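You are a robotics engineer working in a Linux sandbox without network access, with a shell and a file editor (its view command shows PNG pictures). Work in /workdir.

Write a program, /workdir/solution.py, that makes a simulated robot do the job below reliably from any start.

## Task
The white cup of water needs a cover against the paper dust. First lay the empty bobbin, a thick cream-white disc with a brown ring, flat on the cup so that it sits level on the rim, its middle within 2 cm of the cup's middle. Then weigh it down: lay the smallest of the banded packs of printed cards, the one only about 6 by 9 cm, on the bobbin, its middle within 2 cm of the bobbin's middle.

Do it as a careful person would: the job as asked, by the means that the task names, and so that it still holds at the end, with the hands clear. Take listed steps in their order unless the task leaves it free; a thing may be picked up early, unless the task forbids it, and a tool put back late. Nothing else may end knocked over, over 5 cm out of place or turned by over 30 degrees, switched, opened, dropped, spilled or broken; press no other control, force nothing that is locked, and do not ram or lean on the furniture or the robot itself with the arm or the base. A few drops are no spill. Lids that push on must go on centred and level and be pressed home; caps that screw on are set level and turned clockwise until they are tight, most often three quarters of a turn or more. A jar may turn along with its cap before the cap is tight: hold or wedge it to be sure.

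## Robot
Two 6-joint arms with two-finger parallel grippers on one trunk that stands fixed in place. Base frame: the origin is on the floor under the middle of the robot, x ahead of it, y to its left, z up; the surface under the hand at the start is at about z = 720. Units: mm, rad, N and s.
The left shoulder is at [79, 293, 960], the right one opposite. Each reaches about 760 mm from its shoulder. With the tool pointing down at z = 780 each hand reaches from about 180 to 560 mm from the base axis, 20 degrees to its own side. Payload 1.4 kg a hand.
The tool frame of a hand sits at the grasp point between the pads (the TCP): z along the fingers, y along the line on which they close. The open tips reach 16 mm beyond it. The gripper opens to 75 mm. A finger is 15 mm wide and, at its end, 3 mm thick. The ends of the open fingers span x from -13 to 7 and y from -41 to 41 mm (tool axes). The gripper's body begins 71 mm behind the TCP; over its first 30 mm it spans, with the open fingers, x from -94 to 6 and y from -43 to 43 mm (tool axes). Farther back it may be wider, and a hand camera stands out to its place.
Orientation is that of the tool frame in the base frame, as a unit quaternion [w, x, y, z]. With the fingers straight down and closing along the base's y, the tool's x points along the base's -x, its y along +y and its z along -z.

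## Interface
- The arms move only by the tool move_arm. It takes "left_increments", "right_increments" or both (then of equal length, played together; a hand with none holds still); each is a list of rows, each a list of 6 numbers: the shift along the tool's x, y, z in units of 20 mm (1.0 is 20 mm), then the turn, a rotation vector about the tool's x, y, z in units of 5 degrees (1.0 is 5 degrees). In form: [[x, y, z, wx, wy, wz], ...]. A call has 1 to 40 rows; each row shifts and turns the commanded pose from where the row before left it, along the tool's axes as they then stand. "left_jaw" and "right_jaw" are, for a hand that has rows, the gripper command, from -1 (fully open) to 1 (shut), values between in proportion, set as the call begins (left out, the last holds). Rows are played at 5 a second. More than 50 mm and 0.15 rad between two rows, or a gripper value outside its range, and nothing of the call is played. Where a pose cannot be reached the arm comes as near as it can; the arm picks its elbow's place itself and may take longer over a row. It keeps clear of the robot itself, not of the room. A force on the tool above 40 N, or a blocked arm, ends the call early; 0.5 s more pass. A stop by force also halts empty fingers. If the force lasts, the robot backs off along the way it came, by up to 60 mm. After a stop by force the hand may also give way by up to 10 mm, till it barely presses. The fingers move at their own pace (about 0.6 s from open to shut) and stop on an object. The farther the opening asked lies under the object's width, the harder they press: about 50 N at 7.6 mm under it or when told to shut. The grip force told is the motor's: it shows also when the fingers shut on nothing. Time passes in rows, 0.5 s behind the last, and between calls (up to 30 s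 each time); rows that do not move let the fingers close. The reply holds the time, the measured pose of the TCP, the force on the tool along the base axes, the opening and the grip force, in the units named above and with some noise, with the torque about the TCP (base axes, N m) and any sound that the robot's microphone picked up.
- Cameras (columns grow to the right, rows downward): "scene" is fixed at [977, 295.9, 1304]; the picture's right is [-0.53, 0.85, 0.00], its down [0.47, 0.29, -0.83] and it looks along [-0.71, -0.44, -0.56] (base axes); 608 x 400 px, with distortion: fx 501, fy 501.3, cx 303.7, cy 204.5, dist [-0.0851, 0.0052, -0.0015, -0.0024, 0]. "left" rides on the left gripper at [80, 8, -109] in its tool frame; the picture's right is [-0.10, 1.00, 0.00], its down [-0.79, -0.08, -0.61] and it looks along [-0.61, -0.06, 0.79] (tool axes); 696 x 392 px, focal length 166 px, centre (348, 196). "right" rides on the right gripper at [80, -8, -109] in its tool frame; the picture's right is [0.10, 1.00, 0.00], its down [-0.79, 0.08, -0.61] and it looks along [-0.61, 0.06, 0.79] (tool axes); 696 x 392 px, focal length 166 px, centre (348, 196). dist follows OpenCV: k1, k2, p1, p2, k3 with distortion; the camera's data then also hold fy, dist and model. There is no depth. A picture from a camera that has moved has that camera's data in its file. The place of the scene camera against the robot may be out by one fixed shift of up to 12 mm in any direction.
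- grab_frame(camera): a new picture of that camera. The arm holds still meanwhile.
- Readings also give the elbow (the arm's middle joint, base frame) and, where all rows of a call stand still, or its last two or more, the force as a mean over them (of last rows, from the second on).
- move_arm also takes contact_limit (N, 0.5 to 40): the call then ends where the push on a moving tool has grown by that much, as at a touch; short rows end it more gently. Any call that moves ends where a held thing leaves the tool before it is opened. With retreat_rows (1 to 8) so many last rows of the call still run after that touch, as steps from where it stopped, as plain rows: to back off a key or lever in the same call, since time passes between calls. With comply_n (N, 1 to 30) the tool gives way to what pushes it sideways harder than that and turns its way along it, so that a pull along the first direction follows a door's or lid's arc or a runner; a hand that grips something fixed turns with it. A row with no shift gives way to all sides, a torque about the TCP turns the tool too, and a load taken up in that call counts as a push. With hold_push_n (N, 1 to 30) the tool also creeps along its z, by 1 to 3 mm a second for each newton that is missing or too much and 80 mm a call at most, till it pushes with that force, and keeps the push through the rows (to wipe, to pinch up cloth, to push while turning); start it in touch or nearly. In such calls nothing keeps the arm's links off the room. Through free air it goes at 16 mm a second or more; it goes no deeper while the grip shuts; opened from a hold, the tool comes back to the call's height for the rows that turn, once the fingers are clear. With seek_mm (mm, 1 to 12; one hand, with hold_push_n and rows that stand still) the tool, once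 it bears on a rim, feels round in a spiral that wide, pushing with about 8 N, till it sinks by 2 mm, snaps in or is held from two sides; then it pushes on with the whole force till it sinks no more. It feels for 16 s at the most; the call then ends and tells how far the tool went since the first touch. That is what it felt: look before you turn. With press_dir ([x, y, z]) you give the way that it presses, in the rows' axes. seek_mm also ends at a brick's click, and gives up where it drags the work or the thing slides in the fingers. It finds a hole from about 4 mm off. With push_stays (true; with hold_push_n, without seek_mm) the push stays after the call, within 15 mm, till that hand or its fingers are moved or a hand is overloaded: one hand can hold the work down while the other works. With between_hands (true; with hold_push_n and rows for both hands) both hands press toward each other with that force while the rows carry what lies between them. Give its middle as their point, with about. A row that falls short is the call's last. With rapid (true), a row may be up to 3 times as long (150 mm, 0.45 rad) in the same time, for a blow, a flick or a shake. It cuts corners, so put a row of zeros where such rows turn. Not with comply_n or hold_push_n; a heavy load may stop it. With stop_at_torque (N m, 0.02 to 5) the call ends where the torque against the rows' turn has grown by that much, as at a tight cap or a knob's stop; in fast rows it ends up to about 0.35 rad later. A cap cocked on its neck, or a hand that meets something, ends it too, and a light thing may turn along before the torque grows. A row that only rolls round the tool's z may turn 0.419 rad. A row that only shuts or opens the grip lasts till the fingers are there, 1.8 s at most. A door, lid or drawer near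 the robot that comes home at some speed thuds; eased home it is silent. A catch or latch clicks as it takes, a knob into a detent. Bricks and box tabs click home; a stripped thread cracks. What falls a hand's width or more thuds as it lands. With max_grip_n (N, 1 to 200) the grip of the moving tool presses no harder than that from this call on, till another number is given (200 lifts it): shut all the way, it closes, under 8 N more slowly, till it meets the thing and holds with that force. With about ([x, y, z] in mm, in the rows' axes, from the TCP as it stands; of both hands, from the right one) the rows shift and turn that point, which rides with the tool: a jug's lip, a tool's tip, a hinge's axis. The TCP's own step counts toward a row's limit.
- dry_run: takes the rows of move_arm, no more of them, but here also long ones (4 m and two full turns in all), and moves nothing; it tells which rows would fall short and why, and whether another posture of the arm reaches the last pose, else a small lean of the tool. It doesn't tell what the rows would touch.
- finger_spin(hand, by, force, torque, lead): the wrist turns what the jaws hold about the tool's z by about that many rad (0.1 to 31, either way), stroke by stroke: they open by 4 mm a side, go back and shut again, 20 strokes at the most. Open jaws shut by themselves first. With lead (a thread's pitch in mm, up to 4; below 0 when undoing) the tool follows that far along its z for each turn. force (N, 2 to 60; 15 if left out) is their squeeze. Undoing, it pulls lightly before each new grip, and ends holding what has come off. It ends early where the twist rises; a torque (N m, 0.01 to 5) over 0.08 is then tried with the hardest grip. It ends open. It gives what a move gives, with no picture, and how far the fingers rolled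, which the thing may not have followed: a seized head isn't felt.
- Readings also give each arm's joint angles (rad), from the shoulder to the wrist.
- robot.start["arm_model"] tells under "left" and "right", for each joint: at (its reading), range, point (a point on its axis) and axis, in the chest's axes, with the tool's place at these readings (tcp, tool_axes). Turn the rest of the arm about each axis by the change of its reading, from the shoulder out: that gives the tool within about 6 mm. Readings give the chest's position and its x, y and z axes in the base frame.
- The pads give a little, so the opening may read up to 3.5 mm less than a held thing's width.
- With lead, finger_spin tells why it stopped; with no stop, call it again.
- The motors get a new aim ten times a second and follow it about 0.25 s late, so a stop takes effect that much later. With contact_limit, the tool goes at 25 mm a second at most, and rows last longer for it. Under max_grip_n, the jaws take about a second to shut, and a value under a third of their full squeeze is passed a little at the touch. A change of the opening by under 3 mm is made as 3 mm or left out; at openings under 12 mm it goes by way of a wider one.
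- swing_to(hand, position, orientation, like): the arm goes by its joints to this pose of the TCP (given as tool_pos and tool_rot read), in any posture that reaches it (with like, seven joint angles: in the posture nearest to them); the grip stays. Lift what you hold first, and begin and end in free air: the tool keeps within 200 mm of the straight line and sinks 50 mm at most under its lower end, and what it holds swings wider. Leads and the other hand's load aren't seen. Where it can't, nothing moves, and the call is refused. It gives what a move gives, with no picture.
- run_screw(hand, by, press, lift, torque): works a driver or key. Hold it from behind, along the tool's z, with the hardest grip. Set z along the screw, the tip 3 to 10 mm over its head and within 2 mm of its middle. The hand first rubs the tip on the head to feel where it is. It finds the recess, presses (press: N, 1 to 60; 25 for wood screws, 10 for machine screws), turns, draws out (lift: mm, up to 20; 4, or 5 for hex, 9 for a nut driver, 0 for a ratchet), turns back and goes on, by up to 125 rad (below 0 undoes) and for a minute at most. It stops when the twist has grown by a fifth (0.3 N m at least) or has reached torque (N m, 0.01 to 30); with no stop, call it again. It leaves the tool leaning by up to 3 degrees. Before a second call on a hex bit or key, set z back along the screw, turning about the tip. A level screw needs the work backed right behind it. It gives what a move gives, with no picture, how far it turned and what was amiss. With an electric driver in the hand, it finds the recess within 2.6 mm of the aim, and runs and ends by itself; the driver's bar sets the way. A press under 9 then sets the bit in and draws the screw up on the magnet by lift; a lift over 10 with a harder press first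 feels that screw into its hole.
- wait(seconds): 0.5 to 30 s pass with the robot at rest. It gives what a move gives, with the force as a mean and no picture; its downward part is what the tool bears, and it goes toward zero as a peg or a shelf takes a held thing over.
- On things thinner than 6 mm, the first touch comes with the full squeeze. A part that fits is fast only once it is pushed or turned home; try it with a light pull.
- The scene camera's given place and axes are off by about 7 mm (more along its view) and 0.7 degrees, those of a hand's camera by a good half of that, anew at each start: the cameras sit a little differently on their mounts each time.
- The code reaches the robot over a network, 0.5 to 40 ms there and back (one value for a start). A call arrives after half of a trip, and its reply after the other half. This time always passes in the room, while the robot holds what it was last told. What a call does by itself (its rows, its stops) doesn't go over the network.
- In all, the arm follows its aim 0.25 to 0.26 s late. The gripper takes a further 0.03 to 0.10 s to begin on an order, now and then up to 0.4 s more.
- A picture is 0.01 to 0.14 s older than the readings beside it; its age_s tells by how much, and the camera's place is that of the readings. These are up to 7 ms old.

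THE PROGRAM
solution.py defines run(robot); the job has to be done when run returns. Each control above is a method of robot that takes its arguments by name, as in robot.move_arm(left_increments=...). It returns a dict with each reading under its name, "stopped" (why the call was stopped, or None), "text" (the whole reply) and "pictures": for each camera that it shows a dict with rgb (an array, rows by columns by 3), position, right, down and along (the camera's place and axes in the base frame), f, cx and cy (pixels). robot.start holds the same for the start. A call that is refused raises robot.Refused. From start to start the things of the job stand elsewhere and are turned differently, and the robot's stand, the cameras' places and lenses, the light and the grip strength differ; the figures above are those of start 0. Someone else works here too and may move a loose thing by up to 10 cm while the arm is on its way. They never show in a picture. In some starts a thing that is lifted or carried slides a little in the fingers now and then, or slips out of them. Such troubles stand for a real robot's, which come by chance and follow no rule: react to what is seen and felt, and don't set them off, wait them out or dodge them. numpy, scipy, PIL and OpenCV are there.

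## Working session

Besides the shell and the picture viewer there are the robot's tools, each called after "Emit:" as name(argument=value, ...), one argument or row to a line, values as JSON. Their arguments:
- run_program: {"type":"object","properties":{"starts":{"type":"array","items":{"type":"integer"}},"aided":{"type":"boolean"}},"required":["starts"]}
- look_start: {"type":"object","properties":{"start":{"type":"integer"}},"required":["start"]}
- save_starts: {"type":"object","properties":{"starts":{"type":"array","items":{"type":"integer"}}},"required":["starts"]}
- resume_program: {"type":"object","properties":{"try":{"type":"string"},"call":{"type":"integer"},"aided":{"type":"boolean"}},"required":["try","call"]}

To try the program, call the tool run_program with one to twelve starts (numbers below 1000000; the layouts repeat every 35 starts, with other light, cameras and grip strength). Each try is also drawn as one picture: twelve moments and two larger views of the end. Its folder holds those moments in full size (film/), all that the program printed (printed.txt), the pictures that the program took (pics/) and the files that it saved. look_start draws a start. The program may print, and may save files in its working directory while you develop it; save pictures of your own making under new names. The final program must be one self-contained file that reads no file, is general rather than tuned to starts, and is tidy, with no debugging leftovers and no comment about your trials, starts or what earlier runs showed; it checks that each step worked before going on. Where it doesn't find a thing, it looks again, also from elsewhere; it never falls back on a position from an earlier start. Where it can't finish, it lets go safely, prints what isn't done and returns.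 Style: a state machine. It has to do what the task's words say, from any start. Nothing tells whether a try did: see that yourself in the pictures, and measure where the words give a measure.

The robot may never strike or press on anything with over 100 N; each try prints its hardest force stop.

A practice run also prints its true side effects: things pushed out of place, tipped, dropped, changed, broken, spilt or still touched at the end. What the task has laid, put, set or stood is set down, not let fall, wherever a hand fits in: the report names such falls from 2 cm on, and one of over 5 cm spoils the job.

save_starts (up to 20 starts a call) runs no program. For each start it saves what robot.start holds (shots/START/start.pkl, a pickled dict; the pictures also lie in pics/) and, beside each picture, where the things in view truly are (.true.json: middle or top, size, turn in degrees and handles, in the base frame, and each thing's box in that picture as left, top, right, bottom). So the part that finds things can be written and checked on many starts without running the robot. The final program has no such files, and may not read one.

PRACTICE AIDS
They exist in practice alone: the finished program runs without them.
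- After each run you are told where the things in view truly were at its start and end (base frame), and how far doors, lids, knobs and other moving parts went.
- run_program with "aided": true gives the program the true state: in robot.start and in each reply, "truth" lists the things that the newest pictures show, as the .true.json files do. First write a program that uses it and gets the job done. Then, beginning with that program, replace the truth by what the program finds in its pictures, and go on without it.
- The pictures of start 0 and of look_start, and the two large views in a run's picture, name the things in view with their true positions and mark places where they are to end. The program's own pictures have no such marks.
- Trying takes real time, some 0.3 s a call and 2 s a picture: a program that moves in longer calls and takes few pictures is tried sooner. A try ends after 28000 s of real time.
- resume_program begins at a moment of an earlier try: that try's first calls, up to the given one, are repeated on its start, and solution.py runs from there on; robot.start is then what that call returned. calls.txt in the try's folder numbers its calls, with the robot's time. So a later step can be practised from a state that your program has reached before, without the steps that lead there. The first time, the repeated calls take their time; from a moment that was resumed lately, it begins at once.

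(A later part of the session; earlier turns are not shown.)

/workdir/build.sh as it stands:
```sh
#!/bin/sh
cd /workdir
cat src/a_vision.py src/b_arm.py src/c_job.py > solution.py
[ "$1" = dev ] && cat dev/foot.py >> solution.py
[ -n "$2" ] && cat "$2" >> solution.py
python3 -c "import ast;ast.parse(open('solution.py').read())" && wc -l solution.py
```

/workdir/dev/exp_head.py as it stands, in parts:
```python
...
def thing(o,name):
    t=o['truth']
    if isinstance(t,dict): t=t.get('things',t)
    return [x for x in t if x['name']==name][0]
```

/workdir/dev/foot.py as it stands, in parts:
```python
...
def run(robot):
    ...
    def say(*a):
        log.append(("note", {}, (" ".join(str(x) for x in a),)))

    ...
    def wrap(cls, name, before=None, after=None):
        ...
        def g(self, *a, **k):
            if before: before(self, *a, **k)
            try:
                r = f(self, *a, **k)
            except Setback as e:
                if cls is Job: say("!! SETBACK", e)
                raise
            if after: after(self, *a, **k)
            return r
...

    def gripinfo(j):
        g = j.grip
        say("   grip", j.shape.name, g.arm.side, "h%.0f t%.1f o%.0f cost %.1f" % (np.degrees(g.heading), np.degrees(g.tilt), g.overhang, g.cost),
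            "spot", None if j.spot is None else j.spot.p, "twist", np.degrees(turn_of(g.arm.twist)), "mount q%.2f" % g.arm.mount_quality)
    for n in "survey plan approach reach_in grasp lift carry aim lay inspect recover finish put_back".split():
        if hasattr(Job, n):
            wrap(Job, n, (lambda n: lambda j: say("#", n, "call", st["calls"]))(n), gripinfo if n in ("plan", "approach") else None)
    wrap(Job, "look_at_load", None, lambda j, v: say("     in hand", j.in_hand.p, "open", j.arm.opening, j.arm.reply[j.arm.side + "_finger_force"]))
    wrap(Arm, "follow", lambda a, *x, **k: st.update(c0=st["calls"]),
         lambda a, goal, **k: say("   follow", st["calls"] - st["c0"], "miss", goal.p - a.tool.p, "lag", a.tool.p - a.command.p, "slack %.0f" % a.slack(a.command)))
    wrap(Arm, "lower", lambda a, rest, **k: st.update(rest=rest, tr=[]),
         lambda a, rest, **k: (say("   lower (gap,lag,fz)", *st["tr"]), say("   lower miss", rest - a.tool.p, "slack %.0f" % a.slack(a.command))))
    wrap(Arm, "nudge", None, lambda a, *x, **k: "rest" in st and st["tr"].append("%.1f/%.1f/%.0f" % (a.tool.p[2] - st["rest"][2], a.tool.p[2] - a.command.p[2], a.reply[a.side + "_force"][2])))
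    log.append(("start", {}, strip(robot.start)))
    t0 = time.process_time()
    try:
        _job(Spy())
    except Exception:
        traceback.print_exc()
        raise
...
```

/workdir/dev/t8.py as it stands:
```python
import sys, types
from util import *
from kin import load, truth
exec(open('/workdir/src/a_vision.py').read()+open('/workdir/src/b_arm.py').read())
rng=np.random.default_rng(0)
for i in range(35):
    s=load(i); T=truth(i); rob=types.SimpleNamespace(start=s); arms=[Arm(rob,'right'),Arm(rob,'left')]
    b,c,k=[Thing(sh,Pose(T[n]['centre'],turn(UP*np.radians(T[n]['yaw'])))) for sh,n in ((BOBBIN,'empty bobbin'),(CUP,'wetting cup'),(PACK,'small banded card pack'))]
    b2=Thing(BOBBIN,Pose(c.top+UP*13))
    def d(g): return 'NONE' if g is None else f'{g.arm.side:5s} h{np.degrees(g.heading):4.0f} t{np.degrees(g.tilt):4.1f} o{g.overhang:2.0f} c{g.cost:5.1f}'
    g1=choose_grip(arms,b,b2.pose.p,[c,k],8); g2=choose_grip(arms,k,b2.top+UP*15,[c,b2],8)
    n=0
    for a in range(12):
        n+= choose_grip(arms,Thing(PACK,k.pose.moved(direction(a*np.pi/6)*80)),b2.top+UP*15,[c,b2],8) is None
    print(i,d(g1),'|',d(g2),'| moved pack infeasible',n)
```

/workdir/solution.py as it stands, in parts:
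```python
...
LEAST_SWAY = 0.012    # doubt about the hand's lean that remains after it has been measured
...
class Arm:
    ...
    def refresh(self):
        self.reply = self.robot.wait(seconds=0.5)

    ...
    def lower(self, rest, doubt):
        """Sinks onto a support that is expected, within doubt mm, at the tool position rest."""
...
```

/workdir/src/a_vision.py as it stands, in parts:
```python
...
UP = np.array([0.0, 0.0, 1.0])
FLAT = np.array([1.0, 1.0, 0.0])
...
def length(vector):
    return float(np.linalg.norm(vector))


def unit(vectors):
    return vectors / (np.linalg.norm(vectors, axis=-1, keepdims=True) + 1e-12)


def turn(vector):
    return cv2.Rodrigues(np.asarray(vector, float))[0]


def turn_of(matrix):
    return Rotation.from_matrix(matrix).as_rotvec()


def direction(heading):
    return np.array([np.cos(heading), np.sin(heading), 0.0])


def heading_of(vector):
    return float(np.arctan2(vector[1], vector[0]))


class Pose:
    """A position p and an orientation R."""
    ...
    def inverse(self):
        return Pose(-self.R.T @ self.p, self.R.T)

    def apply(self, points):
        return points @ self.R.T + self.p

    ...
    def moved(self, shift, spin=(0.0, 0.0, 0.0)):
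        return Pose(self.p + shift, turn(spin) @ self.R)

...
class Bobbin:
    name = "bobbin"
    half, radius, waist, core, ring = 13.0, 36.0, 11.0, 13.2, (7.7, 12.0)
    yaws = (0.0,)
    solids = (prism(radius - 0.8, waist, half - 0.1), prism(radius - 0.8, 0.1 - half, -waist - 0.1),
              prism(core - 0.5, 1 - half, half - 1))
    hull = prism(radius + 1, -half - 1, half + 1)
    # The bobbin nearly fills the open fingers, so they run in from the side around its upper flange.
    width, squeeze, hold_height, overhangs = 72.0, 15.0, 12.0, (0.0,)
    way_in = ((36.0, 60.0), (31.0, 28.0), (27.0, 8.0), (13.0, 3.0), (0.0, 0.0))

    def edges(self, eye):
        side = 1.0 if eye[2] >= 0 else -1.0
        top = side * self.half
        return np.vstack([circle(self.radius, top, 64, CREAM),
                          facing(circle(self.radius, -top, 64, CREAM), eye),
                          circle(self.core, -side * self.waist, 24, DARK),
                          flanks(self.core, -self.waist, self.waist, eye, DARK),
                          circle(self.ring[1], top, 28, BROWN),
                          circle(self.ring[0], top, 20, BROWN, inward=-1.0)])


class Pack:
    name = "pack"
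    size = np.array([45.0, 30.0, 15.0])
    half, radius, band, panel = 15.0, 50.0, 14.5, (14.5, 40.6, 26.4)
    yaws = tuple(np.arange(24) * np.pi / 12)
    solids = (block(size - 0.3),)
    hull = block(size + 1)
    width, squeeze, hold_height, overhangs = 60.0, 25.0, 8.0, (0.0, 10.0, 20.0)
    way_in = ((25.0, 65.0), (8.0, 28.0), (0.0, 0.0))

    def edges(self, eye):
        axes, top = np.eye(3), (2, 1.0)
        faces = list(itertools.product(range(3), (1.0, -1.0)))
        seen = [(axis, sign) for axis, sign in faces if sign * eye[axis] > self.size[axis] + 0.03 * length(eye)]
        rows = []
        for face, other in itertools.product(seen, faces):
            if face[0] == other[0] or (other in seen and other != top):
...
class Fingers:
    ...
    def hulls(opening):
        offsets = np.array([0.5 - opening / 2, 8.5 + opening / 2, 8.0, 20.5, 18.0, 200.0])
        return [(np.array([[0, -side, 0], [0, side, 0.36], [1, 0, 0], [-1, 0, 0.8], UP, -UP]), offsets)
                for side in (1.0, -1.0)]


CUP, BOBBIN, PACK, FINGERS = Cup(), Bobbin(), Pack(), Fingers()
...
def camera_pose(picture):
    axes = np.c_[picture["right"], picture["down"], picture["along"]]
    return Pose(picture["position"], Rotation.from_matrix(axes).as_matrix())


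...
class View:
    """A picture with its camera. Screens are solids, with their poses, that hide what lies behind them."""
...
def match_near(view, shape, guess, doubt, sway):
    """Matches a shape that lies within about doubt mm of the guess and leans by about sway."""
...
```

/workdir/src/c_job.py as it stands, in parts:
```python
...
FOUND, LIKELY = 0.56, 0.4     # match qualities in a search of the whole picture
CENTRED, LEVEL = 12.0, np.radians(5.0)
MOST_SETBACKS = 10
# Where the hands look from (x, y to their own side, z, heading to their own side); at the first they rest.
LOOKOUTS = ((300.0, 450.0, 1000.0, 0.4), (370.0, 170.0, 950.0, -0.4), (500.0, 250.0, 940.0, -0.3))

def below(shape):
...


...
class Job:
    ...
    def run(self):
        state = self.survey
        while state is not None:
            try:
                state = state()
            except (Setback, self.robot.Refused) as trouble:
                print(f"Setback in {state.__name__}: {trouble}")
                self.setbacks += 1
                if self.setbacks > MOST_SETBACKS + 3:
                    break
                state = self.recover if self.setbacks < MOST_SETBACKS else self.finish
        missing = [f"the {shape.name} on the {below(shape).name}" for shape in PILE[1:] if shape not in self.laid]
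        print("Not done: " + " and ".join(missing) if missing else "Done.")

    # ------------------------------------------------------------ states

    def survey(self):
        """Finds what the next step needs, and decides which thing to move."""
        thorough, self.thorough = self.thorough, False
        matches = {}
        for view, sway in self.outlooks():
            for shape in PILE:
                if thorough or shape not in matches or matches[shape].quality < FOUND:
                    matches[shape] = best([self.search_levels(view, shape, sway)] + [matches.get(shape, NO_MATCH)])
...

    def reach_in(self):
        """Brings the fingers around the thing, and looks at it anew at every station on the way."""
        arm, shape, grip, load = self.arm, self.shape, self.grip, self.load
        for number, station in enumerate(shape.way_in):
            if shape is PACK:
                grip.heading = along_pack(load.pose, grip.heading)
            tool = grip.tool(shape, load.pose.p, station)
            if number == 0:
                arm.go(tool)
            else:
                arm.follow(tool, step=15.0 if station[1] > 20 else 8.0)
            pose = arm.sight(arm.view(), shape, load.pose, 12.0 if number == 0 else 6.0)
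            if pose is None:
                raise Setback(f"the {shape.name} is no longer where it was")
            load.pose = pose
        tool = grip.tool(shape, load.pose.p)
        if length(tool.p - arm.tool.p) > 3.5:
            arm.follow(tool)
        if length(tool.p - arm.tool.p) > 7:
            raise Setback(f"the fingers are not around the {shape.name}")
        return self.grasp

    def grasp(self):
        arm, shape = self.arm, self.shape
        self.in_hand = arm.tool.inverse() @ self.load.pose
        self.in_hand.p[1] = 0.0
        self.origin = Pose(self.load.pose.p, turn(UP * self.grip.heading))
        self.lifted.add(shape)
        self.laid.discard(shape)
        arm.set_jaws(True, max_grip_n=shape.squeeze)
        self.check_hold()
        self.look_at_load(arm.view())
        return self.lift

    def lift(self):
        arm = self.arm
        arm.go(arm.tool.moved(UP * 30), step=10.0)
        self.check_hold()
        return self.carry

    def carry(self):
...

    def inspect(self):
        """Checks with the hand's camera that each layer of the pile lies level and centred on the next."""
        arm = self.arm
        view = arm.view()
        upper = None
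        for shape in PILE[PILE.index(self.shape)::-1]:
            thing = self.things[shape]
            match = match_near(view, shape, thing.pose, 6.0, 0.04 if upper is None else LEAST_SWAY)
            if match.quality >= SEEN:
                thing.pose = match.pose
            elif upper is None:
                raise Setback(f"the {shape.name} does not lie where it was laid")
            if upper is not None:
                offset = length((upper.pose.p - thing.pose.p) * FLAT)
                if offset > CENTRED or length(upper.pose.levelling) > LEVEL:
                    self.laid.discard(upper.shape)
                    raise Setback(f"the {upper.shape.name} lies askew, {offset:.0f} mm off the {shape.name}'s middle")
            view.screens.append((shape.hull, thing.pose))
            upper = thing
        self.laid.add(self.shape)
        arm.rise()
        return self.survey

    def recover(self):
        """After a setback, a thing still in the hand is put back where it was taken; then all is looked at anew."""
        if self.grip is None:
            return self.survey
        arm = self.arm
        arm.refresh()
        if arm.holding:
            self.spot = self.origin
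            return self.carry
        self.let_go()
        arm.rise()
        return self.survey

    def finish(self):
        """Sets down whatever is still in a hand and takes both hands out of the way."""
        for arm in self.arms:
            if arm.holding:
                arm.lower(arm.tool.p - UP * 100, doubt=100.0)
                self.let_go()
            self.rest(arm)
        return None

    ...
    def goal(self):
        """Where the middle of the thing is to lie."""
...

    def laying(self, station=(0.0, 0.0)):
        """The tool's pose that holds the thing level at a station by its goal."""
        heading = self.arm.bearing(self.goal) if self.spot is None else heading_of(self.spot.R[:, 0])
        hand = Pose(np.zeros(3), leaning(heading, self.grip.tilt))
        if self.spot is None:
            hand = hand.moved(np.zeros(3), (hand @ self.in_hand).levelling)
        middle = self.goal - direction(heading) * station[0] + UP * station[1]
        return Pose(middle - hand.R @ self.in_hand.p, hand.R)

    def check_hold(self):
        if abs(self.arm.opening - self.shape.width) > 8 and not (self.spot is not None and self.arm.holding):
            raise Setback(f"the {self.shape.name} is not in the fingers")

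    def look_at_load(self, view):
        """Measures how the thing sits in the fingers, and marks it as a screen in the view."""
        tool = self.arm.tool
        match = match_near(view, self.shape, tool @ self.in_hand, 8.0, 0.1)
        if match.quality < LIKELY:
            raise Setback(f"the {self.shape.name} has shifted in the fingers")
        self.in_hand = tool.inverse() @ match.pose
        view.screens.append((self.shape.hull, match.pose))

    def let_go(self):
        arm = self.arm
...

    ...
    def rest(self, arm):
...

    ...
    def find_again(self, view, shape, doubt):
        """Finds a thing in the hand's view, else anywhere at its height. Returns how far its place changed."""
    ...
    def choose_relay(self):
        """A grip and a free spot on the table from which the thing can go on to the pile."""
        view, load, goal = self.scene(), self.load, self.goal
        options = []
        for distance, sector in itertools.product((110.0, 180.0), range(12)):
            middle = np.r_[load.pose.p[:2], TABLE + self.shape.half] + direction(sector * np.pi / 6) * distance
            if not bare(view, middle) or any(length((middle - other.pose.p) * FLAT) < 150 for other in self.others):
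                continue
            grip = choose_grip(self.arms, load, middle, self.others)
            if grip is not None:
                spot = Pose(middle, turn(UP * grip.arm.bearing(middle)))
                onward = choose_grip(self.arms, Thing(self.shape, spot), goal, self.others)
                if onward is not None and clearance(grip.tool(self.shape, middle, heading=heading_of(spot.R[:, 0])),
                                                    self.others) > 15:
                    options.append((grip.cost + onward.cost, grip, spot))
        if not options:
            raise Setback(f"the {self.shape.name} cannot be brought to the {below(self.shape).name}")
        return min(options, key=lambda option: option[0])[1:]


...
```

```bash
cd /workdir && python3 - <<'EOF'
s=open('src/a_vision.py').read()
s=s.replace('''    width, squeeze, hold_height, overhangs = 72.0, 15.0, 12.0, (0.0,)
    way_in = ((36.0, 60.0), (31.0, 28.0), (27.0, 8.0), (13.0, 3.0), (0.0, 0.0))''','''    width, squeeze, overhangs = 72.0, 25.0, (0.0,)
    way_in = ((36.0, 65.0), (33.0, 32.0), (30.0, 11.0), (15.0, 5.0), (0.0, 0.0))''')
s=s.replace('''    width, squeeze, hold_height, overhangs = 60.0, 25.0, 8.0, (0.0, 10.0, 20.0)
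    way_in = ((25.0, 65.0), (8.0, 28.0), (0.0, 0.0))''','''    width, squeeze, overhangs = 60.0, 45.0, (4.0, 14.0, 24.0)
    way_in = ((22.0, 68.0), (8.0, 34.0), (0.0, 0.0))''')
open('src/a_vision.py','w').write(s)
EOF
cat > src/b_arm.py <<'EOF'


# ---------------------------------------------------------------- arms

SEEN, TRACKED = 0.5, 0.33    # the least match quality for a first look at a thing, and for the looks after it
TRAVEL_HEIGHT = 940.0
TRUNK_FRONT = 195.0          # a hand's camera has to stay ahead of this x
LEAST_SLACK = 2.0
SHOULDER_OFFSET, WRIST_LINK = 20.0, 73.5
# Points in the tool frame: where the pads take a thing, the camera, and the wrist.
PADS, CAMERA, WRIST = np.array([[-2.0, 0.0, 4.0], [80.0, 0.0, -109.0], [-44.0, 0.0, -167.0]])
# Balls (x, y, z, radius) in the tool frame that cover the open fingers, the body and the camera.
HAND = np.array([(x, side * y, z, radius) for side in (1, -1) for x, y, z, radius in (
    (-3, 38, 8, 8), (-15, 42, -42, 20), (-20, 22, -90, 28), (-70, 22, -90, 28), (45, 0, -115, 26), (80, 8, -112, 20))])


class Setback(Exception):
    """A step did not work."""


def leaning(heading, tilt):
    """The tool's orientation with the fingers leaning outward by tilt and the camera below them."""
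    ahead = direction(heading)
    z = np.sin(tilt) * ahead - np.cos(tilt) * UP
    x = -np.cos(tilt) * ahead - np.sin(tilt) * UP
    return np.c_[x, np.cross(z, x), z]


class Arm:
    """One arm with its gripper and camera.

    The readings of the tool's orientation are some degrees off. twist is the correction, measured
    on things that lie level, and sway is the doubt about it, which grows again with every long move.
    """

    def __init__(self, robot, side):
        self.robot, self.side = robot, side
        self.reply = robot.start
        self.command = self.reading
        self.twist, self.sway = np.eye(3), 0.06
        self.shut = False
        self.mount = self.reading.inverse() @ camera_pose(robot.start["pictures"][side])
        self.mount_quality = SEEN
        joints = np.array(robot.start["arm_model"][side]["point"]) + robot.start["chest position"]
        self.base = np.r_[joints[0, :2], joints[1, 2]]
        self.span = length(joints[3] - joints[1]) + length(joints[4] - joints[3])

    @property
    def reading(self):
        w, x, y, z = self.reply[self.side + "_tool_rot"]
        return Pose(self.reply[self.side + "_tool_pos"], Rotation.from_quat([x, y, z, w]).as_matrix())

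    @property
    def tool(self):
        return self.reading @ Pose(np.zeros(3), self.twist)

    @property
    def opening(self):
        return self.reply[self.side + "_opening"]

    @property
    def holding(self):
        return self.shut and self.opening > 10

    def bearing(self, point):
        return heading_of(point - self.base)

    def command_for(self, tool):
        return Pose(tool.p, tool.R @ self.twist.T)

    def slack(self, command):
        """How much farther the arm could stretch at this commanded pose."""
        wrist = command.apply(WRIST)
        outward = unit((wrist - self.base) * FLAT)
        link = unit(outward * (outward @ command.R[:, 2]) + UP * command.R[2, 2])
        return self.span - length(wrist - WRIST_LINK * link - self.base - SHOULDER_OFFSET * outward)

    def within_reach(self, command):
        command = command.moved([max(0.0, TRUNK_FRONT - command.apply(CAMERA)[0]), 0.0, 0.0])
        for _ in range(3):
            command = command.moved(direction(self.bearing(command.p)) * min(0.0, self.slack(command) - LEAST_SLACK))
        return command

    def send(self, rows, **options):
        self.reply = self.robot.move_arm(**{self.side + "_increments": rows}, **options)

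    def pause(self, seconds):
        self.reply = self.robot.wait(seconds=seconds)

    def set_jaws(self, shut, **options):
        self.send([[0.0] * 6] * 5, **{self.side + "_jaw": 1.0 if shut else -1.0}, **options)
        self.shut = shut

    def play(self, command, step=30.0):
        """Takes the commanded pose along a straight line to a new one, or as near to it as the arm reaches."""
        command = self.within_reach(command)
        shift, spin = command.p - self.command.p, turn_of(self.command.R.T @ command.R)
        count = int(np.clip(np.ceil(max(length(shift) / step, length(spin) / 0.1)), 1, 40))
        shift, spin = shift / count, spin / count
        self.send([np.r_[shift @ self.command.R @ turn(spin * row) / 20, np.degrees(spin) / 5].tolist()
                   for row in range(count)])
        fell_short = any("out of reach" in key for key in self.reply)
        self.command = self.reading if fell_short or self.reply["stopped"] else command
        if self.reply["stopped"]:
            raise Setback(self.reply["stopped"])

    def go(self, tool, step=30.0):
        if length(tool.p - self.command.p) > 100:
            self.sway = max(self.sway, 0.04)
        self.play(self.command_for(tool), step)

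    def rise(self):
        climb = TRAVEL_HEIGHT - self.tool.p[2]
        if climb > 15:
            self.go(self.tool.moved(UP * climb), step=20.0)

    def travel(self, tool):
        """Goes to a pose over the top of everything on the table."""
        self.rise()
        self.go(Pose(np.r_[tool.p[:2], max(tool.p[2], TRAVEL_HEIGHT)], tool.R))
        if tool.p[2] < TRAVEL_HEIGHT:
            self.go(tool)

    def nudge(self, shift, orientation=None):
        """A short step of the command. A hand that stays far behind its command has met something."""
        spin = np.zeros(3) if orientation is None else turn_of(orientation @ self.tool.R.T)
        self.play(self.command.moved(shift, 0.8 * spin * (length(spin) > 0.015)), step=10.0)
        if length(self.command.p - self.tool.p) > 25:
            self.play(self.reading, step=10.0)
            raise Setback("the hand is blocked")

    def follow(self, goal, step=8.0):
        """Leads the tool to a pose near by, making up after each step for what friction held back."""
        start = self.tool.p
        legs = max(1, int(np.ceil(length(goal.p - start) / step)))
        for leg in range(1, legs + 4):
            self.nudge(start + (goal.p - start) * min(leg / legs, 1.0) - self.tool.p, goal.R)
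            miss = goal.p - self.tool.p
            if leg >= legs and length(miss) < 3.5 and abs(miss @ goal.R[:, 1]) < 1.2:
                return

    def sink(self, rest, height):
        """One step down toward a height above the tool pose rest, keeping in line with it while still clear."""
        miss = rest.p - self.tool.p
        if miss[2] < -5:
            self.nudge(0.5 * miss * FLAT + UP * np.clip(miss[2] + height, -5.0, -2.5), rest.R)
        else:
            self.nudge(-2.5 * UP)

    def touch_down(self, rest, doubt):
        """Sinks until a support stops the hand, which is expected within doubt mm of the tool pose rest."""
        heights = []
        while len(heights) < 4 or heights[-4] - heights[-1] > 2.5 or heights[-1] > rest.p[2] + doubt:
            if self.tool.p[2] < rest.p[2] - doubt - 5 or len(heights) > 100:
                raise Setback("no support was felt")
            self.sink(rest, doubt)
            heights.append(self.tool.p[2])
        self.nudge(5.0 * UP)

    def view(self):
        """A picture from the hand. While the fingers are open, they show where its camera truly sits."""
        tool = self.tool
        view = View(self.robot.grab_frame(camera=self.side)["pictures"][self.side], tool @ self.mount)
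        if self.opening > 74:
            fingers = match_near(view, FINGERS, tool, 5.0, 0.007)
            if fingers.quality > self.mount_quality:
                self.mount, self.mount_quality = fingers.pose.inverse() @ view.pose, fingers.quality
                view.pose = tool @ self.mount
        view.screens = [(hull, tool) for hull in FINGERS.hulls(self.opening)]
        return view

    def sight(self, view, shape, guess, doubt, least=SEEN):
        """The pose of a level thing in a picture from the hand, or None; its lean corrects the twist."""
        match = match_near(view, shape, guess, doubt, self.sway)
        if match.quality < least or length(match.pose.p - guess.p) > 2 * doubt + 400 * self.sway:
            return None
        tool = self.tool
        self.twist = self.twist @ turn(tool.R.T @ match.pose.levelling)
        self.sway = max(0.012, self.sway / 2)
        return self.tool @ tool.inverse() @ match.pose


# ---------------------------------------------------------------- grips

BEST_TILT = np.radians(33.0)
TILTS = np.radians(np.r_[0.0, 11.0, 22.0, np.arange(33.0, 56.0, 1.5)])
HOLD_HEIGHT = 25.0          # over its underside, where the fingers cross a thing
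TIP_GAP, CAMERA_GAP = 5.0, 22.0    # how far the fingertips and the camera stay over the surface
OVERLOOK = (40.0, 140.0)    # how far short of a thing, and how far above it, the hand first looks at it
ASIDE, STANDOFF, POISED = 95.0, 35.0, 22.0    # a held thing waits so far beside and above its support, then over it


@dataclass
class Thing:
    shape: object
    pose: Pose

    @property
    def top(self):
        return self.pose.p + UP * self.shape.half


@dataclass
class Grip:
    """A way to take a thing. overhang is how far short of its middle the fingers take it."""

    arm: Arm
    heading: float
    tilt: float
    overhang: float
    cost: float = 0.0

    def tool(self, shape, middle, station=(0.0, 0.0), heading=None):
        """The tool's pose at a station (so far short, so far above) by a thing with this middle."""
        heading = self.heading if heading is None else heading
        hand = Pose(np.zeros(3), leaning(heading, self.tilt))
        tip, camera = HOLD_HEIGHT + hand.apply(np.array([[6.0, 0.0, 16.0], CAMERA]) - PADS)[:, 2]
        deeper = min(tip - TIP_GAP, camera - CAMERA_GAP) / np.cos(self.tilt)
        short, above = station
        hold = middle + UP * (HOLD_HEIGHT - shape.half + above) - direction(heading) * (self.overhang + short)
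        return Pose(hold - hand.apply(PADS - UP * deeper), hand.R)


def along_pack(pose, heading):
    """Of the two ways along the pack, the one nearer to the heading."""
    return heading + (heading_of(pose.R[:, 0]) - heading + np.pi / 2) % np.pi - np.pi / 2


def clearance(tool, things):
    """The least gap between the hand and the things, each taken as an upright cylinder, or the trunk."""
    balls = tool.apply(HAND[:, :3])
    gaps = [np.maximum(np.linalg.norm((balls - thing.top) * FLAT, axis=1) - thing.shape.radius,
                       balls[:, 2] - thing.top[2]) - HAND[:, 3] for thing in things]
    return float(np.min(gaps, initial=tool.apply(CAMERA)[0] - TRUNK_FRONT))


def choose_grip(arms, load, goal, others):
    """The best grip that takes the load and lays it with its middle at the goal, or None."""
    grips = []
    for arm in arms:
        bearing = arm.bearing(load.pose.p)
        if load.shape is PACK:
            headings = [along_pack(load.pose, bearing)]
        else:
            headings = bearing + np.radians(np.arange(-75, 76, 15))
        for heading, tilt, overhang in itertools.product(headings, TILTS, load.shape.overhangs):
            grip = Grip(arm, heading, tilt, overhang)
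            slack = arm.slack(arm.command_for(grip.tool(load.shape, goal, (0.0, POISED), arm.bearing(goal))))
            if slack < (-25.0 if tilt == TILTS[-1] and load.shape is BOBBIN else 0.0):
                continue
            way_in = [grip.tool(load.shape, load.pose.p, station) for station in load.shape.way_in]
            slack_in = min(arm.slack(arm.command_for(tool)) for tool in way_in)
            gap = min(clearance(tool, others) for tool in way_in)
            if slack_in > LEAST_SLACK and gap > 0:
                slack = min(slack, slack_in)
                grip.cost = ((10 * (tilt - BEST_TILT)) ** 2 + (overhang / 9) ** 2 + 2 * (heading - bearing) ** 2
                             + (max(0.0, 30 - slack) / 6) ** 2 + (max(0.0, 25 - gap) / 5) ** 2 - slack / 500)
                grips.append(grip)
    return min(grips, key=lambda grip: grip.cost, default=None)
EOF
python3 - <<'EOF'
import re
s=open('/workdir/src/c_job.py').read()
a=s.index('    def reach_in(self):'); b=s.index('    def inspect(self):')
s=s[:a]+'''    def reach_in(self):
        """Brings the fingers around the thing, and looks at it anew at every station on the way."""
        arm, shape, grip, load = self.arm, self.shape, self.grip, self.load
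        for number, station in enumerate(shape.way_in):
            if shape is PACK:
                grip.heading = along_pack(load.pose, grip.heading)
            tool = grip.tool(shape, load.pose.p, station)
            if number == 0:
                arm.go(tool)
            else:
                arm.follow(tool, step=15.0 if station[1] > 20 else 8.0)
            pose = arm.sight(arm.view(), shape, load.pose, 12.0 if number == 0 else 6.0, TRACKED)
            if pose is None:
                raise Setback(f"the {shape.name} is no longer where it was")
            load.pose = pose
        tool = grip.tool(shape, load.pose.p)
        if length(tool.p - arm.tool.p) > 3.5:
            arm.follow(tool)
        if length(tool.p - arm.tool.p) > 7:
            raise Setback(f"the fingers are not around the {shape.name}")
        return self.grasp

    def grasp(self):
        arm, shape = self.arm, self.shape
        self.in_hand = arm.tool.inverse() @ self.load.pose
        self.in_hand.p[1] = 0.0
        self.origin = Pose(self.load.pose.p, turn(UP * self.grip.heading))
        self.lifted.add(shape)
        self.laid.discard(shape)
        arm.set_jaws(True, max_grip_n=shape.squeeze)
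        self.check_hold()
        return self.lift

    def lift(self):
        arm = self.arm
        arm.follow(arm.tool.moved(UP * 25), step=13.0)
        self.check_hold()
        self.look_at_load(arm.view())
        return self.carry

    def carry(self):
        """Carries the thing to a place beside and above its support, or above its spot on the table."""
        arm = self.arm
        if self.spot is None:
            side = np.sign(arm.bearing(arm.tool.p) - arm.bearing(self.goal)) or 1.0
            standoff = self.laying(STANDOFF, side * ASIDE)
            height = standoff.p[2]
        else:
            standoff = self.laying(STANDOFF)
            height = standoff.p[2] + max(other.top[2] for other in self.others) - (self.goal[2] - self.shape.half)
        height = max(height, arm.tool.p[2])
        for tool in (Pose(np.r_[arm.tool.p[:2], height], arm.tool.R), Pose(np.r_[standoff.p[:2], height], standoff.R),
                     standoff):
            if length(tool.p - arm.tool.p) > 12:
                arm.go(tool, step=20.0)
                self.check_hold()
        return self.aim if self.spot is None else self.lay

    def aim(self):
        """Finds the support with the hand's camera and brings the thing just over its middle."""
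        arm, support = self.arm, self.things[below(self.shape)]
        view = arm.view()
        self.look_at_load(view)
        if length(self.find_again(view, support.shape, 35.0) * FLAT) > 35:
            return self.carry
        if arm.slack(arm.command_for(self.laying())) < -8:
            raise Setback(f"the {support.shape.name} is out of reach with this grip")
        if arm.tool.p[2] < self.laying(POISED).p[2]:
            arm.follow(Pose(np.r_[arm.tool.p[:2], self.laying(POISED + 5).p[2]], arm.tool.R), step=15.0)
        arm.follow(self.laying(POISED), step=25.0)
        for height in (POISED, 10.0):
            while arm.tool.p[2] > self.laying(height + 3).p[2]:
                arm.sink(self.laying(), height)
            self.check_hold()
            view = arm.view()
            self.look_at_load(view)
            pose = arm.sight(view, support.shape, support.pose, 4.0, TRACKED)
            if pose is None:
                self.note_setback(f"the {support.shape.name} is no longer where it was")
                arm.follow(arm.tool.moved(UP * 20), step=10.0)
                return self.carry
            support.pose = pose
        return self.lay

    def lay(self):
        """Sets the thing down by touch, lets go and draws the hand back."""
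        arm = self.arm
        arm.touch_down(self.laying(), doubt=7.0 if self.spot is None else 25.0)
        self.check_hold()
        self.load.pose = arm.tool @ self.in_hand
        self.let_go()
        return self.inspect if self.spot is None else self.survey

'''+s[b:]
s=s.replace('''                print(f"Setback in {state.__name__}: {trouble}")
                self.setbacks += 1
                if self.setbacks > MOST_SETBACKS + 3:
                    break
                state = self.recover if self.setbacks < MOST_SETBACKS else self.finish
''','''                self.note_setback(trouble)
                state = self.recover
            if self.setbacks > MOST_SETBACKS + 2:
                break
            if self.setbacks >= MOST_SETBACKS and state is not None:
                state = self.finish
''')
s=s.replace('''    # ------------------------------------------------------------ states
''','''    def note_setback(self, trouble):
        print(f"Setback: {trouble}.")
        self.setbacks += 1

    # ------------------------------------------------------------ states
''')
s=s.replace("MOST_SETBACKS = 10","MOST_SETBACKS = 20")
s=s.replace("LOOKOUTS = ((300.0,","LOOKOUTS = ((320.0,")
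s=s.replace("0.04 if upper is None else LEAST_SWAY","0.04 if upper is None else 0.012")
s=s.replace('''        arm.refresh()
        if arm.holding:
            self.spot = self.origin
            return self.carry
        self.let_go()
''','''        arm.pause(1.5)
        if arm.holding:
            self.spot = self.origin
            arm.follow(arm.tool.moved(UP * 20), step=10.0)
            return self.carry
        if arm.tool.p[2] < TRAVEL_HEIGHT - 50:
            self.let_go()
        elif arm.shut:
            arm.set_jaws(False)
''')
s=s.replace("arm.lower(arm.tool.p - UP * 100, doubt=100.0)","arm.touch_down(arm.tool.moved(-100 * UP), doubt=100.0)")
a=s.index('    def laying(self'); b=s.index('    def check_hold')
s=s[:a]+'''    def laying(self, above=0.0, aside=0.0):
        """The tool's pose that holds the thing level above its goal, swung aside about the arm's base."""
        arm = self.arm
        heading = arm.bearing(self.goal) if self.spot is None else heading_of(self.spot.R[:, 0])
        hand = Pose(np.zeros(3), leaning(heading, self.grip.tilt))
        level = hand.moved(np.zeros(3), (hand @ self.in_hand).levelling)
        if self.spot is None or -level.R[2, 2] > np.cos(TILTS[-1]):
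            hand = level
        outward = self.goal + UP * above - hand.apply(self.in_hand.p) - arm.base
        return Pose(arm.base, turn(UP * aside / length(outward * FLAT))) @ Pose(outward, hand.R)

'''+s[b:]
s=s.replace('''        match = match_near(view, self.shape, tool @ self.in_hand, 8.0, 0.1)
        if match.quality < LIKELY:''','''        match = match_near(view, self.shape, tool @ self.in_hand, 14.0, 0.12)
        if match.quality < TRACKED:''')
open('/workdir/src/c_job.py','w').write(s)
f=open('/workdir/dev/foot.py').read()
f=f.replace('wrap(Arm, "lower", lambda a, rest, **k: st.update(rest=rest, tr=[])','wrap(Arm, "touch_down", lambda a, rest, **k: st.update(rest=rest.p, tr=[])').replace('say("   lower miss", rest - a.tool.p','say("   lower miss", rest.p - a.tool.p')
f=f.replace('''    wrap(Job, "look_at_load"''','''    wrap(Job, "note_setback", lambda j, t: say("!! noted", t))
    wrap(Job, "look_at_load"''').replace('''                if cls is Job: say("!! SETBACK", e)\n''','')
f=f.replace('''say("     in hand", j.in_hand.p, "open"''','''say("     in hand", j.in_hand.p, "pitch %.1f" % np.degrees(np.arctan2(-j.in_hand.R[0, 2], -j.in_hand.R[2, 2])), "open"''')
open('/workdir/dev/foot.py','w').write(f)
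t=open('/workdir/dev/t8.py').read().replace(",8)",")").replace("range(12)","range(0,12,2)")
open('/workdir/dev/t8.py','w').write(t)
EOF
./build.sh dev; time python3 dev/t8.py
```

```text
1183 solution.py
0 right h  26 t39.0 o 0 c  1.5 | right h  42 t40.5 o 4 c  1.9 | moved pack infeasible 0
1 right h  18 t33.0 o 0 c -0.1 | right h  42 t33.0 o 4 c  0.1 | moved pack infeasible 0
2 right h  36 t37.5 o 0 c  0.9 | right h  42 t48.0 o14 c  9.5 | moved pack infeasible 0
3 right h  71 t37.5 o 0 c  1.9 | right h  42 t39.0 o 4 c  1.3 | moved pack infeasible 0
4 right h  30 t33.0 o 0 c -0.2 | right h  42 t33.0 o 4 c  0.0 | moved pack infeasible 0
5 right h  29 t55.5 o 0 c 18.6 | right h  42 t55.5 o14 c 17.8 | moved pack infeasible 1
6 right h  25 t33.0 o 0 c -0.2 | right h  42 t33.0 o 4 c  0.1 | moved pack infeasible 0
7 left  h -40 t33.0 o 0 c -0.1 | left  h  42 t33.0 o 4 c  2.1 | moved pack infeasible 1
8 right h  31 t34.5 o 0 c  0.2 | right h  42 t42.0 o 4 c  2.7 | moved pack infeasible 0
9 right h  10 t33.0 o 0 c -0.1 | right h  42 t33.0 o 4 c  0.2 | moved pack infeasible 1
10 left  h -59 t33.0 o 0 c -0.2 | right h  42 t33.0 o 4 c -0.1 | moved pack infeasible 1
11 right h  16 t33.0 o 0 c -0.3 | right h  42 t33.0 o 4 c  0.1 | moved pack infeasible 2
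12 right h  37 t33.0 o 0 c  0.5 | right h  42 t33.0 o 4 c  0.2 | moved pack infeasible 0
13 right h  29 t54.0 o 0 c 13.4 | right h  42 t51.0 o14 c 12.8 | moved pack infeasible 1
14 right h  48 t33.0 o 0 c  0.0 | right h  42 t33.0 o 4 c  0.1 | moved pack infeasible 0
15 right h  20 t55.5 o 0 c 20.6 | right h  42 t55.5 o14 c 18.1 | moved pack infeasible 0
16 right h  33 t33.0 o 0 c  0.4 | right h  42 t33.0 o 4 c  0.2 | moved pack infeasible 0
17 left  h -40 t33.0 o 0 c -0.1 | left  h  42 t33.0 o 4 c  1.4 | moved pack infeasible 0
18 right h  21 t33.0 o 0 c -0.1 | right h  42 t34.5 o 4 c  0.4 | moved pack infeasible 0
19 right h  28 t33.0 o 0 c -0.1 | right h  42 t34.5 o 4 c  0.2 | moved pack infeasible 0
20 right h  23 t33.0 o 0 c -0.1 | right h  42 t45.0 o 4 c  4.7 | moved pack infeasible 0
21 right h   7 t34.5 o 0 c  0.0 | right h  42 t34.5 o 4 c  0.3 | moved pack infeasible 1
22 right h  22 t33.0 o 0 c -0.3 | right h  42 t33.0 o 4 c -0.1 | moved pack infeasible 0
23 right h  20 t42.0 o 0 c  2.4 | right h  42 t42.0 o 4 c  2.8 | moved pack infeasible 0
24 right h  17 t33.0 o 0 c -0.2 | right h  42 t33.0 o 4 c  0.1 | moved pack infeasible 0
25 right h  40 t33.0 o 0 c  0.2 | right h  42 t33.0 o 4 c  1.5 | moved pack infeasible 1
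26 right h  -2 t33.0 o 0 c -0.1 | right h  42 t33.0 o 4 c  0.3 | moved pack infeasible 0
27 left  h -24 t33.0 o 0 c -0.1 | left  h  42 t33.0 o 4 c  1.2 | moved pack infeasible 1
28 left  h -75 t33.0 o 0 c -0.0 | right h  42 t33.0 o 4 c -0.1 | moved pack infeasible 0
29 right h  10 t33.0 o 0 c -0.1 | right h  42 t33.0 o 4 c  0.1 | moved pack infeasible 0
30 right h  20 t43.5 o 0 c  4.1 | right h  42 t55.5 o24 c 23.5 | moved pack infeasible 2
31 left  h -50 t33.0 o 0 c -0.1 | left  h  42 t33.0 o 4 c  1.9 | moved pack infeasible 0
32 right h  19 t33.0 o 0 c -0.3 | right h  42 t33.0 o 4 c  0.1 | moved pack infeasible 0
33 right h  47 t33.0 o 0 c -0.1 | right h  42 t33.0 o 4 c  0.1 | moved pack infeasible 0
34 right h  35 t37.5 o 0 c  0.6 | right h  42 t37.5 o 4 c  1.0 | moved pack infeasible 1
real	0m11.742s
user	0m11.737s
sys	0m0.090s
```

Emit:
run_program(
  starts=[7,15,3,30],
  aided=true,
)

```text
start 7: the program ran to its end; ended at 882 s after 958 calls; force stops 0; side effects: core broken; picture: runs/009_start7/film.png
truly, at the start (base frame, mm): empty bobbin middle [390.0, 24.0, 733.0], turned -90.0 degrees; wetting cup middle [560.0, 54.0, 758.0], turned -90.0 degrees; small banded card pack middle [481.0, 184.0, 735.0], turned -138.0 degrees; banded card pack middle [451.0, 352.0, 825.0], turned -142.0 degrees; banded card pack middle [450.0, 352.0, 795.0], turned -141.0 degrees; banded card pack middle [449.0, 356.0, 765.0], turned -140.0 degrees; banded card pack middle [448.0, 351.0, 735.0], turned -139.0 degrees
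truly, at the end (base frame, mm): empty bobbin middle [389.0, -25.0, 733.0], turned -94.0 degrees; wetting cup middle [560.0, 54.0, 758.0], turned -90.0 degrees; small banded card pack middle [481.0, 184.0, 735.0], turned -138.0 degrees; banded card pack middle [451.0, 352.0, 825.0], turned -142.0 degrees; banded card pack middle [450.0, 352.0, 795.0], turned -141.0 degrees; banded card pack middle [449.0, 356.0, 765.0], turned -140.0 degrees; banded card pack middle [448.0, 351.0, 735.0], turned -139.0 degrees; small upright carton middle [530.0, 630.0, 820.0], turned -110.0 degrees
Setback: the bobbin is not in the fingers.
Setback: the bobbin is not in the fingers.
Setback: the bobbin is not in the fingers.
Setback: the bobbin is not in the fingers.
Setback: the bobbin is not in the fingers.
Setback: the bobbin is not in the fingers.
Setback: the bobbin is not in the fingers.
Setback: the bobbin is not in the fingers.
Setback: the bobbin is not in the fingers.
Setback: the bobbin is not in the fingers.
Setback: the bobbin is not in the fingers.
Setback: the bobbin is not in the fingers.
Setback: the bobbin is not in the fingers.
Setback: the bobbin is not in the fingers.
Setback: the bobbin is not in the fingers.
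Setback: the bobbin is not in the fingers.
Setback: the bobbin is not in the fingers.
Setback: the bobbin is not in the fingers.
Setback: the bobbin is not in the fingers.
Setback: the bobbin is not in the fingers.
Not done: the bobbin on the cup and the pack on the bobbin

start 15: the program ran to its end; ended at 666 s after 575 calls; force stops 0; side effects: core doesn't lie flat; picture: runs/009_start15/film.png
truly, at the start (base frame, mm): empty bobbin middle [483.0, -149.0, 733.0], turned -103.0 degrees; wetting cup middle [733.0, -125.0, 758.0], turned 98.0 degrees; small banded card pack middle [568.0, 55.0, 735.0], turned -138.0 degrees; banded card pack middle [614.0, 218.0, 825.0], turned -142.0 degrees; banded card pack middle [613.0, 218.0, 795.0], turned -141.0 degrees; banded card pack middle [612.0, 222.0, 765.0], turned -140.0 degrees; banded card pack middle [611.0, 217.0, 735.0], turned -139.0 degrees
truly, at the end (base frame, mm): empty bobbin middle [732.0, -126.0, 810.0], turned -106.0 degrees; wetting cup middle [734.0, -125.0, 758.0], turned 98.0 degrees; small banded card pack middle [858.0, -84.0, 735.0], turned -161.0 degrees; banded card pack middle [614.0, 218.0, 825.0], turned -142.0 degrees; small upright carton middle [630.0, 680.0, 820.0], turned -110.0 degrees; banded card pack middle [613.0, 218.0, 795.0], turned -141.0 degrees; banded card pack middle [612.0, 222.0, 765.0], turned -140.0 degrees
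Setback: the hand is blocked.
Setback: the hand is blocked.
Setback: the hand is blocked.
Setback: the hand is blocked.
Setback: the hand is blocked.
Setback: the hand is blocked.
Setback: the hand is blocked.
Setback: stopped in row 7 (right hand): the held thing left the tool; the commanded pose is now the measured one.
Setback: stopped in row 4 (right hand): the held thing left the tool; the commanded pose is now the measured one.
Setback: stopped in row 4 (right hand): the held thing left the tool; the commanded pose is now the measured one.
Setback: the pack does not lie where it was laid.
Setback: the hand is blocked.
Setback: the hand is blocked.
Setback: the hand is blocked.
Setback: the bobbin cannot be brought to the cup.
Setback: the bobbin cannot be brought to the cup.
Setback: not every thing was found.
Setback: not every thing was found.
Setback: the bobbin cannot be brought to the cup.
Setback: not every thing was found.
Not done: the bobbin on the cup and the pack on the bobbin

start 3: the program ran to its end; ended at 379 s after 245 calls; force stops 0; side effects: none; picture: runs/009_start3/film.png
truly, at the start (base frame, mm): empty bobbin middle [294.0, -184.0, 733.0], turned 179.0 degrees; wetting cup middle [666.0, -229.0, 758.0], turned -40.0 degrees; small banded card pack middle [488.0, -39.0, 735.0], turned -138.0 degrees; banded card pack middle [451.0, 119.0, 825.0], turned -142.0 degrees; banded card pack middle [450.0, 119.0, 795.0], turned -141.0 degrees; banded card pack middle [449.0, 123.0, 765.0], turned -140.0 degrees; banded card pack middle [448.0, 118.0, 735.0], turned -139.0 degrees
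truly, at the end (base frame, mm): empty bobbin middle [659.0, -231.0, 808.0], turned 112.0 degrees; wetting cup middle [666.0, -229.0, 758.0], turned -40.0 degrees; small banded card pack middle [662.0, -234.0, 836.0], turned -174.0 degrees; small upright carton middle [530.0, 680.0, 820.0], turned -110.0 degrees; banded card pack middle [451.0, 119.0, 825.0], turned -142.0 degrees; banded card pack middle [450.0, 119.0, 795.0], turned -141.0 degrees; banded card pack middle [449.0, 123.0, 765.0], turned -140.0 degrees; banded card pack middle [448.0, 118.0, 735.0], turned -139.0 degrees
Setback: the pack has shifted in the fingers.
Setback: stopped in row 4 (right hand): the held thing left the tool; the commanded pose is now the measured one.
Setback: the pack has shifted in the fingers.
Setback: stopped in row 4 (right hand): the held thing left the tool; the commanded pose is now the measured one.
Done.

start 30: the program ran to its end; ended at 546 s after 533 calls; force stops 0; side effects: none; picture: runs/009_start30/film.png
truly, at the start (base frame, mm): empty bobbin middle [509.0, -138.0, 733.0], turned -59.0 degrees; wetting cup middle [678.0, -147.0, 758.0], turned 48.0 degrees; small banded card pack middle [649.0, 98.0, 735.0], turned -138.0 degrees; banded card pack middle [604.0, 268.0, 825.0], turned -142.0 degrees; banded card pack middle [603.0, 268.0, 795.0], turned -141.0 degrees
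truly, at the end (base frame, mm): empty bobbin middle [679.0, -149.0, 808.0], turned -69.0 degrees; wetting cup middle [678.0, -147.0, 758.0], turned 48.0 degrees; small banded card pack middle [632.0, 86.0, 735.0], turned -134.0 degrees; banded card pack middle [604.0, 268.0, 825.0], turned -142.0 degrees; banded card pack middle [603.0, 268.0, 795.0], turned -141.0 degrees; banded card pack middle [602.0, 272.0, 765.0], turned -140.0 degrees; banded card pack middle [601.0, 267.0, 735.0], turned -139.0 degrees
Setback: the bobbin is no longer where it was.
Setback: the hand is blocked.
Setback: the hand is blocked.
Setback: the hand is blocked.
Setback: the hand is blocked.
Setback: the hand is blocked.
Setback: the hand is blocked.
Setback: the hand is blocked.
Setback: the hand is blocked.
Setback: the hand is blocked.
Setback: the hand is blocked.
Setback: the hand is blocked.
Setback: the hand is blocked.
Setback: the hand is blocked.
Setback: the pack has shifted in the fingers.
Setback: the hand is blocked.
Setback: the hand is blocked.
Setback: the hand is blocked.
Setback: the pack has shifted in the fingers.
Setback: the hand is blocked.
Not done: the pack on the bobbin
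```

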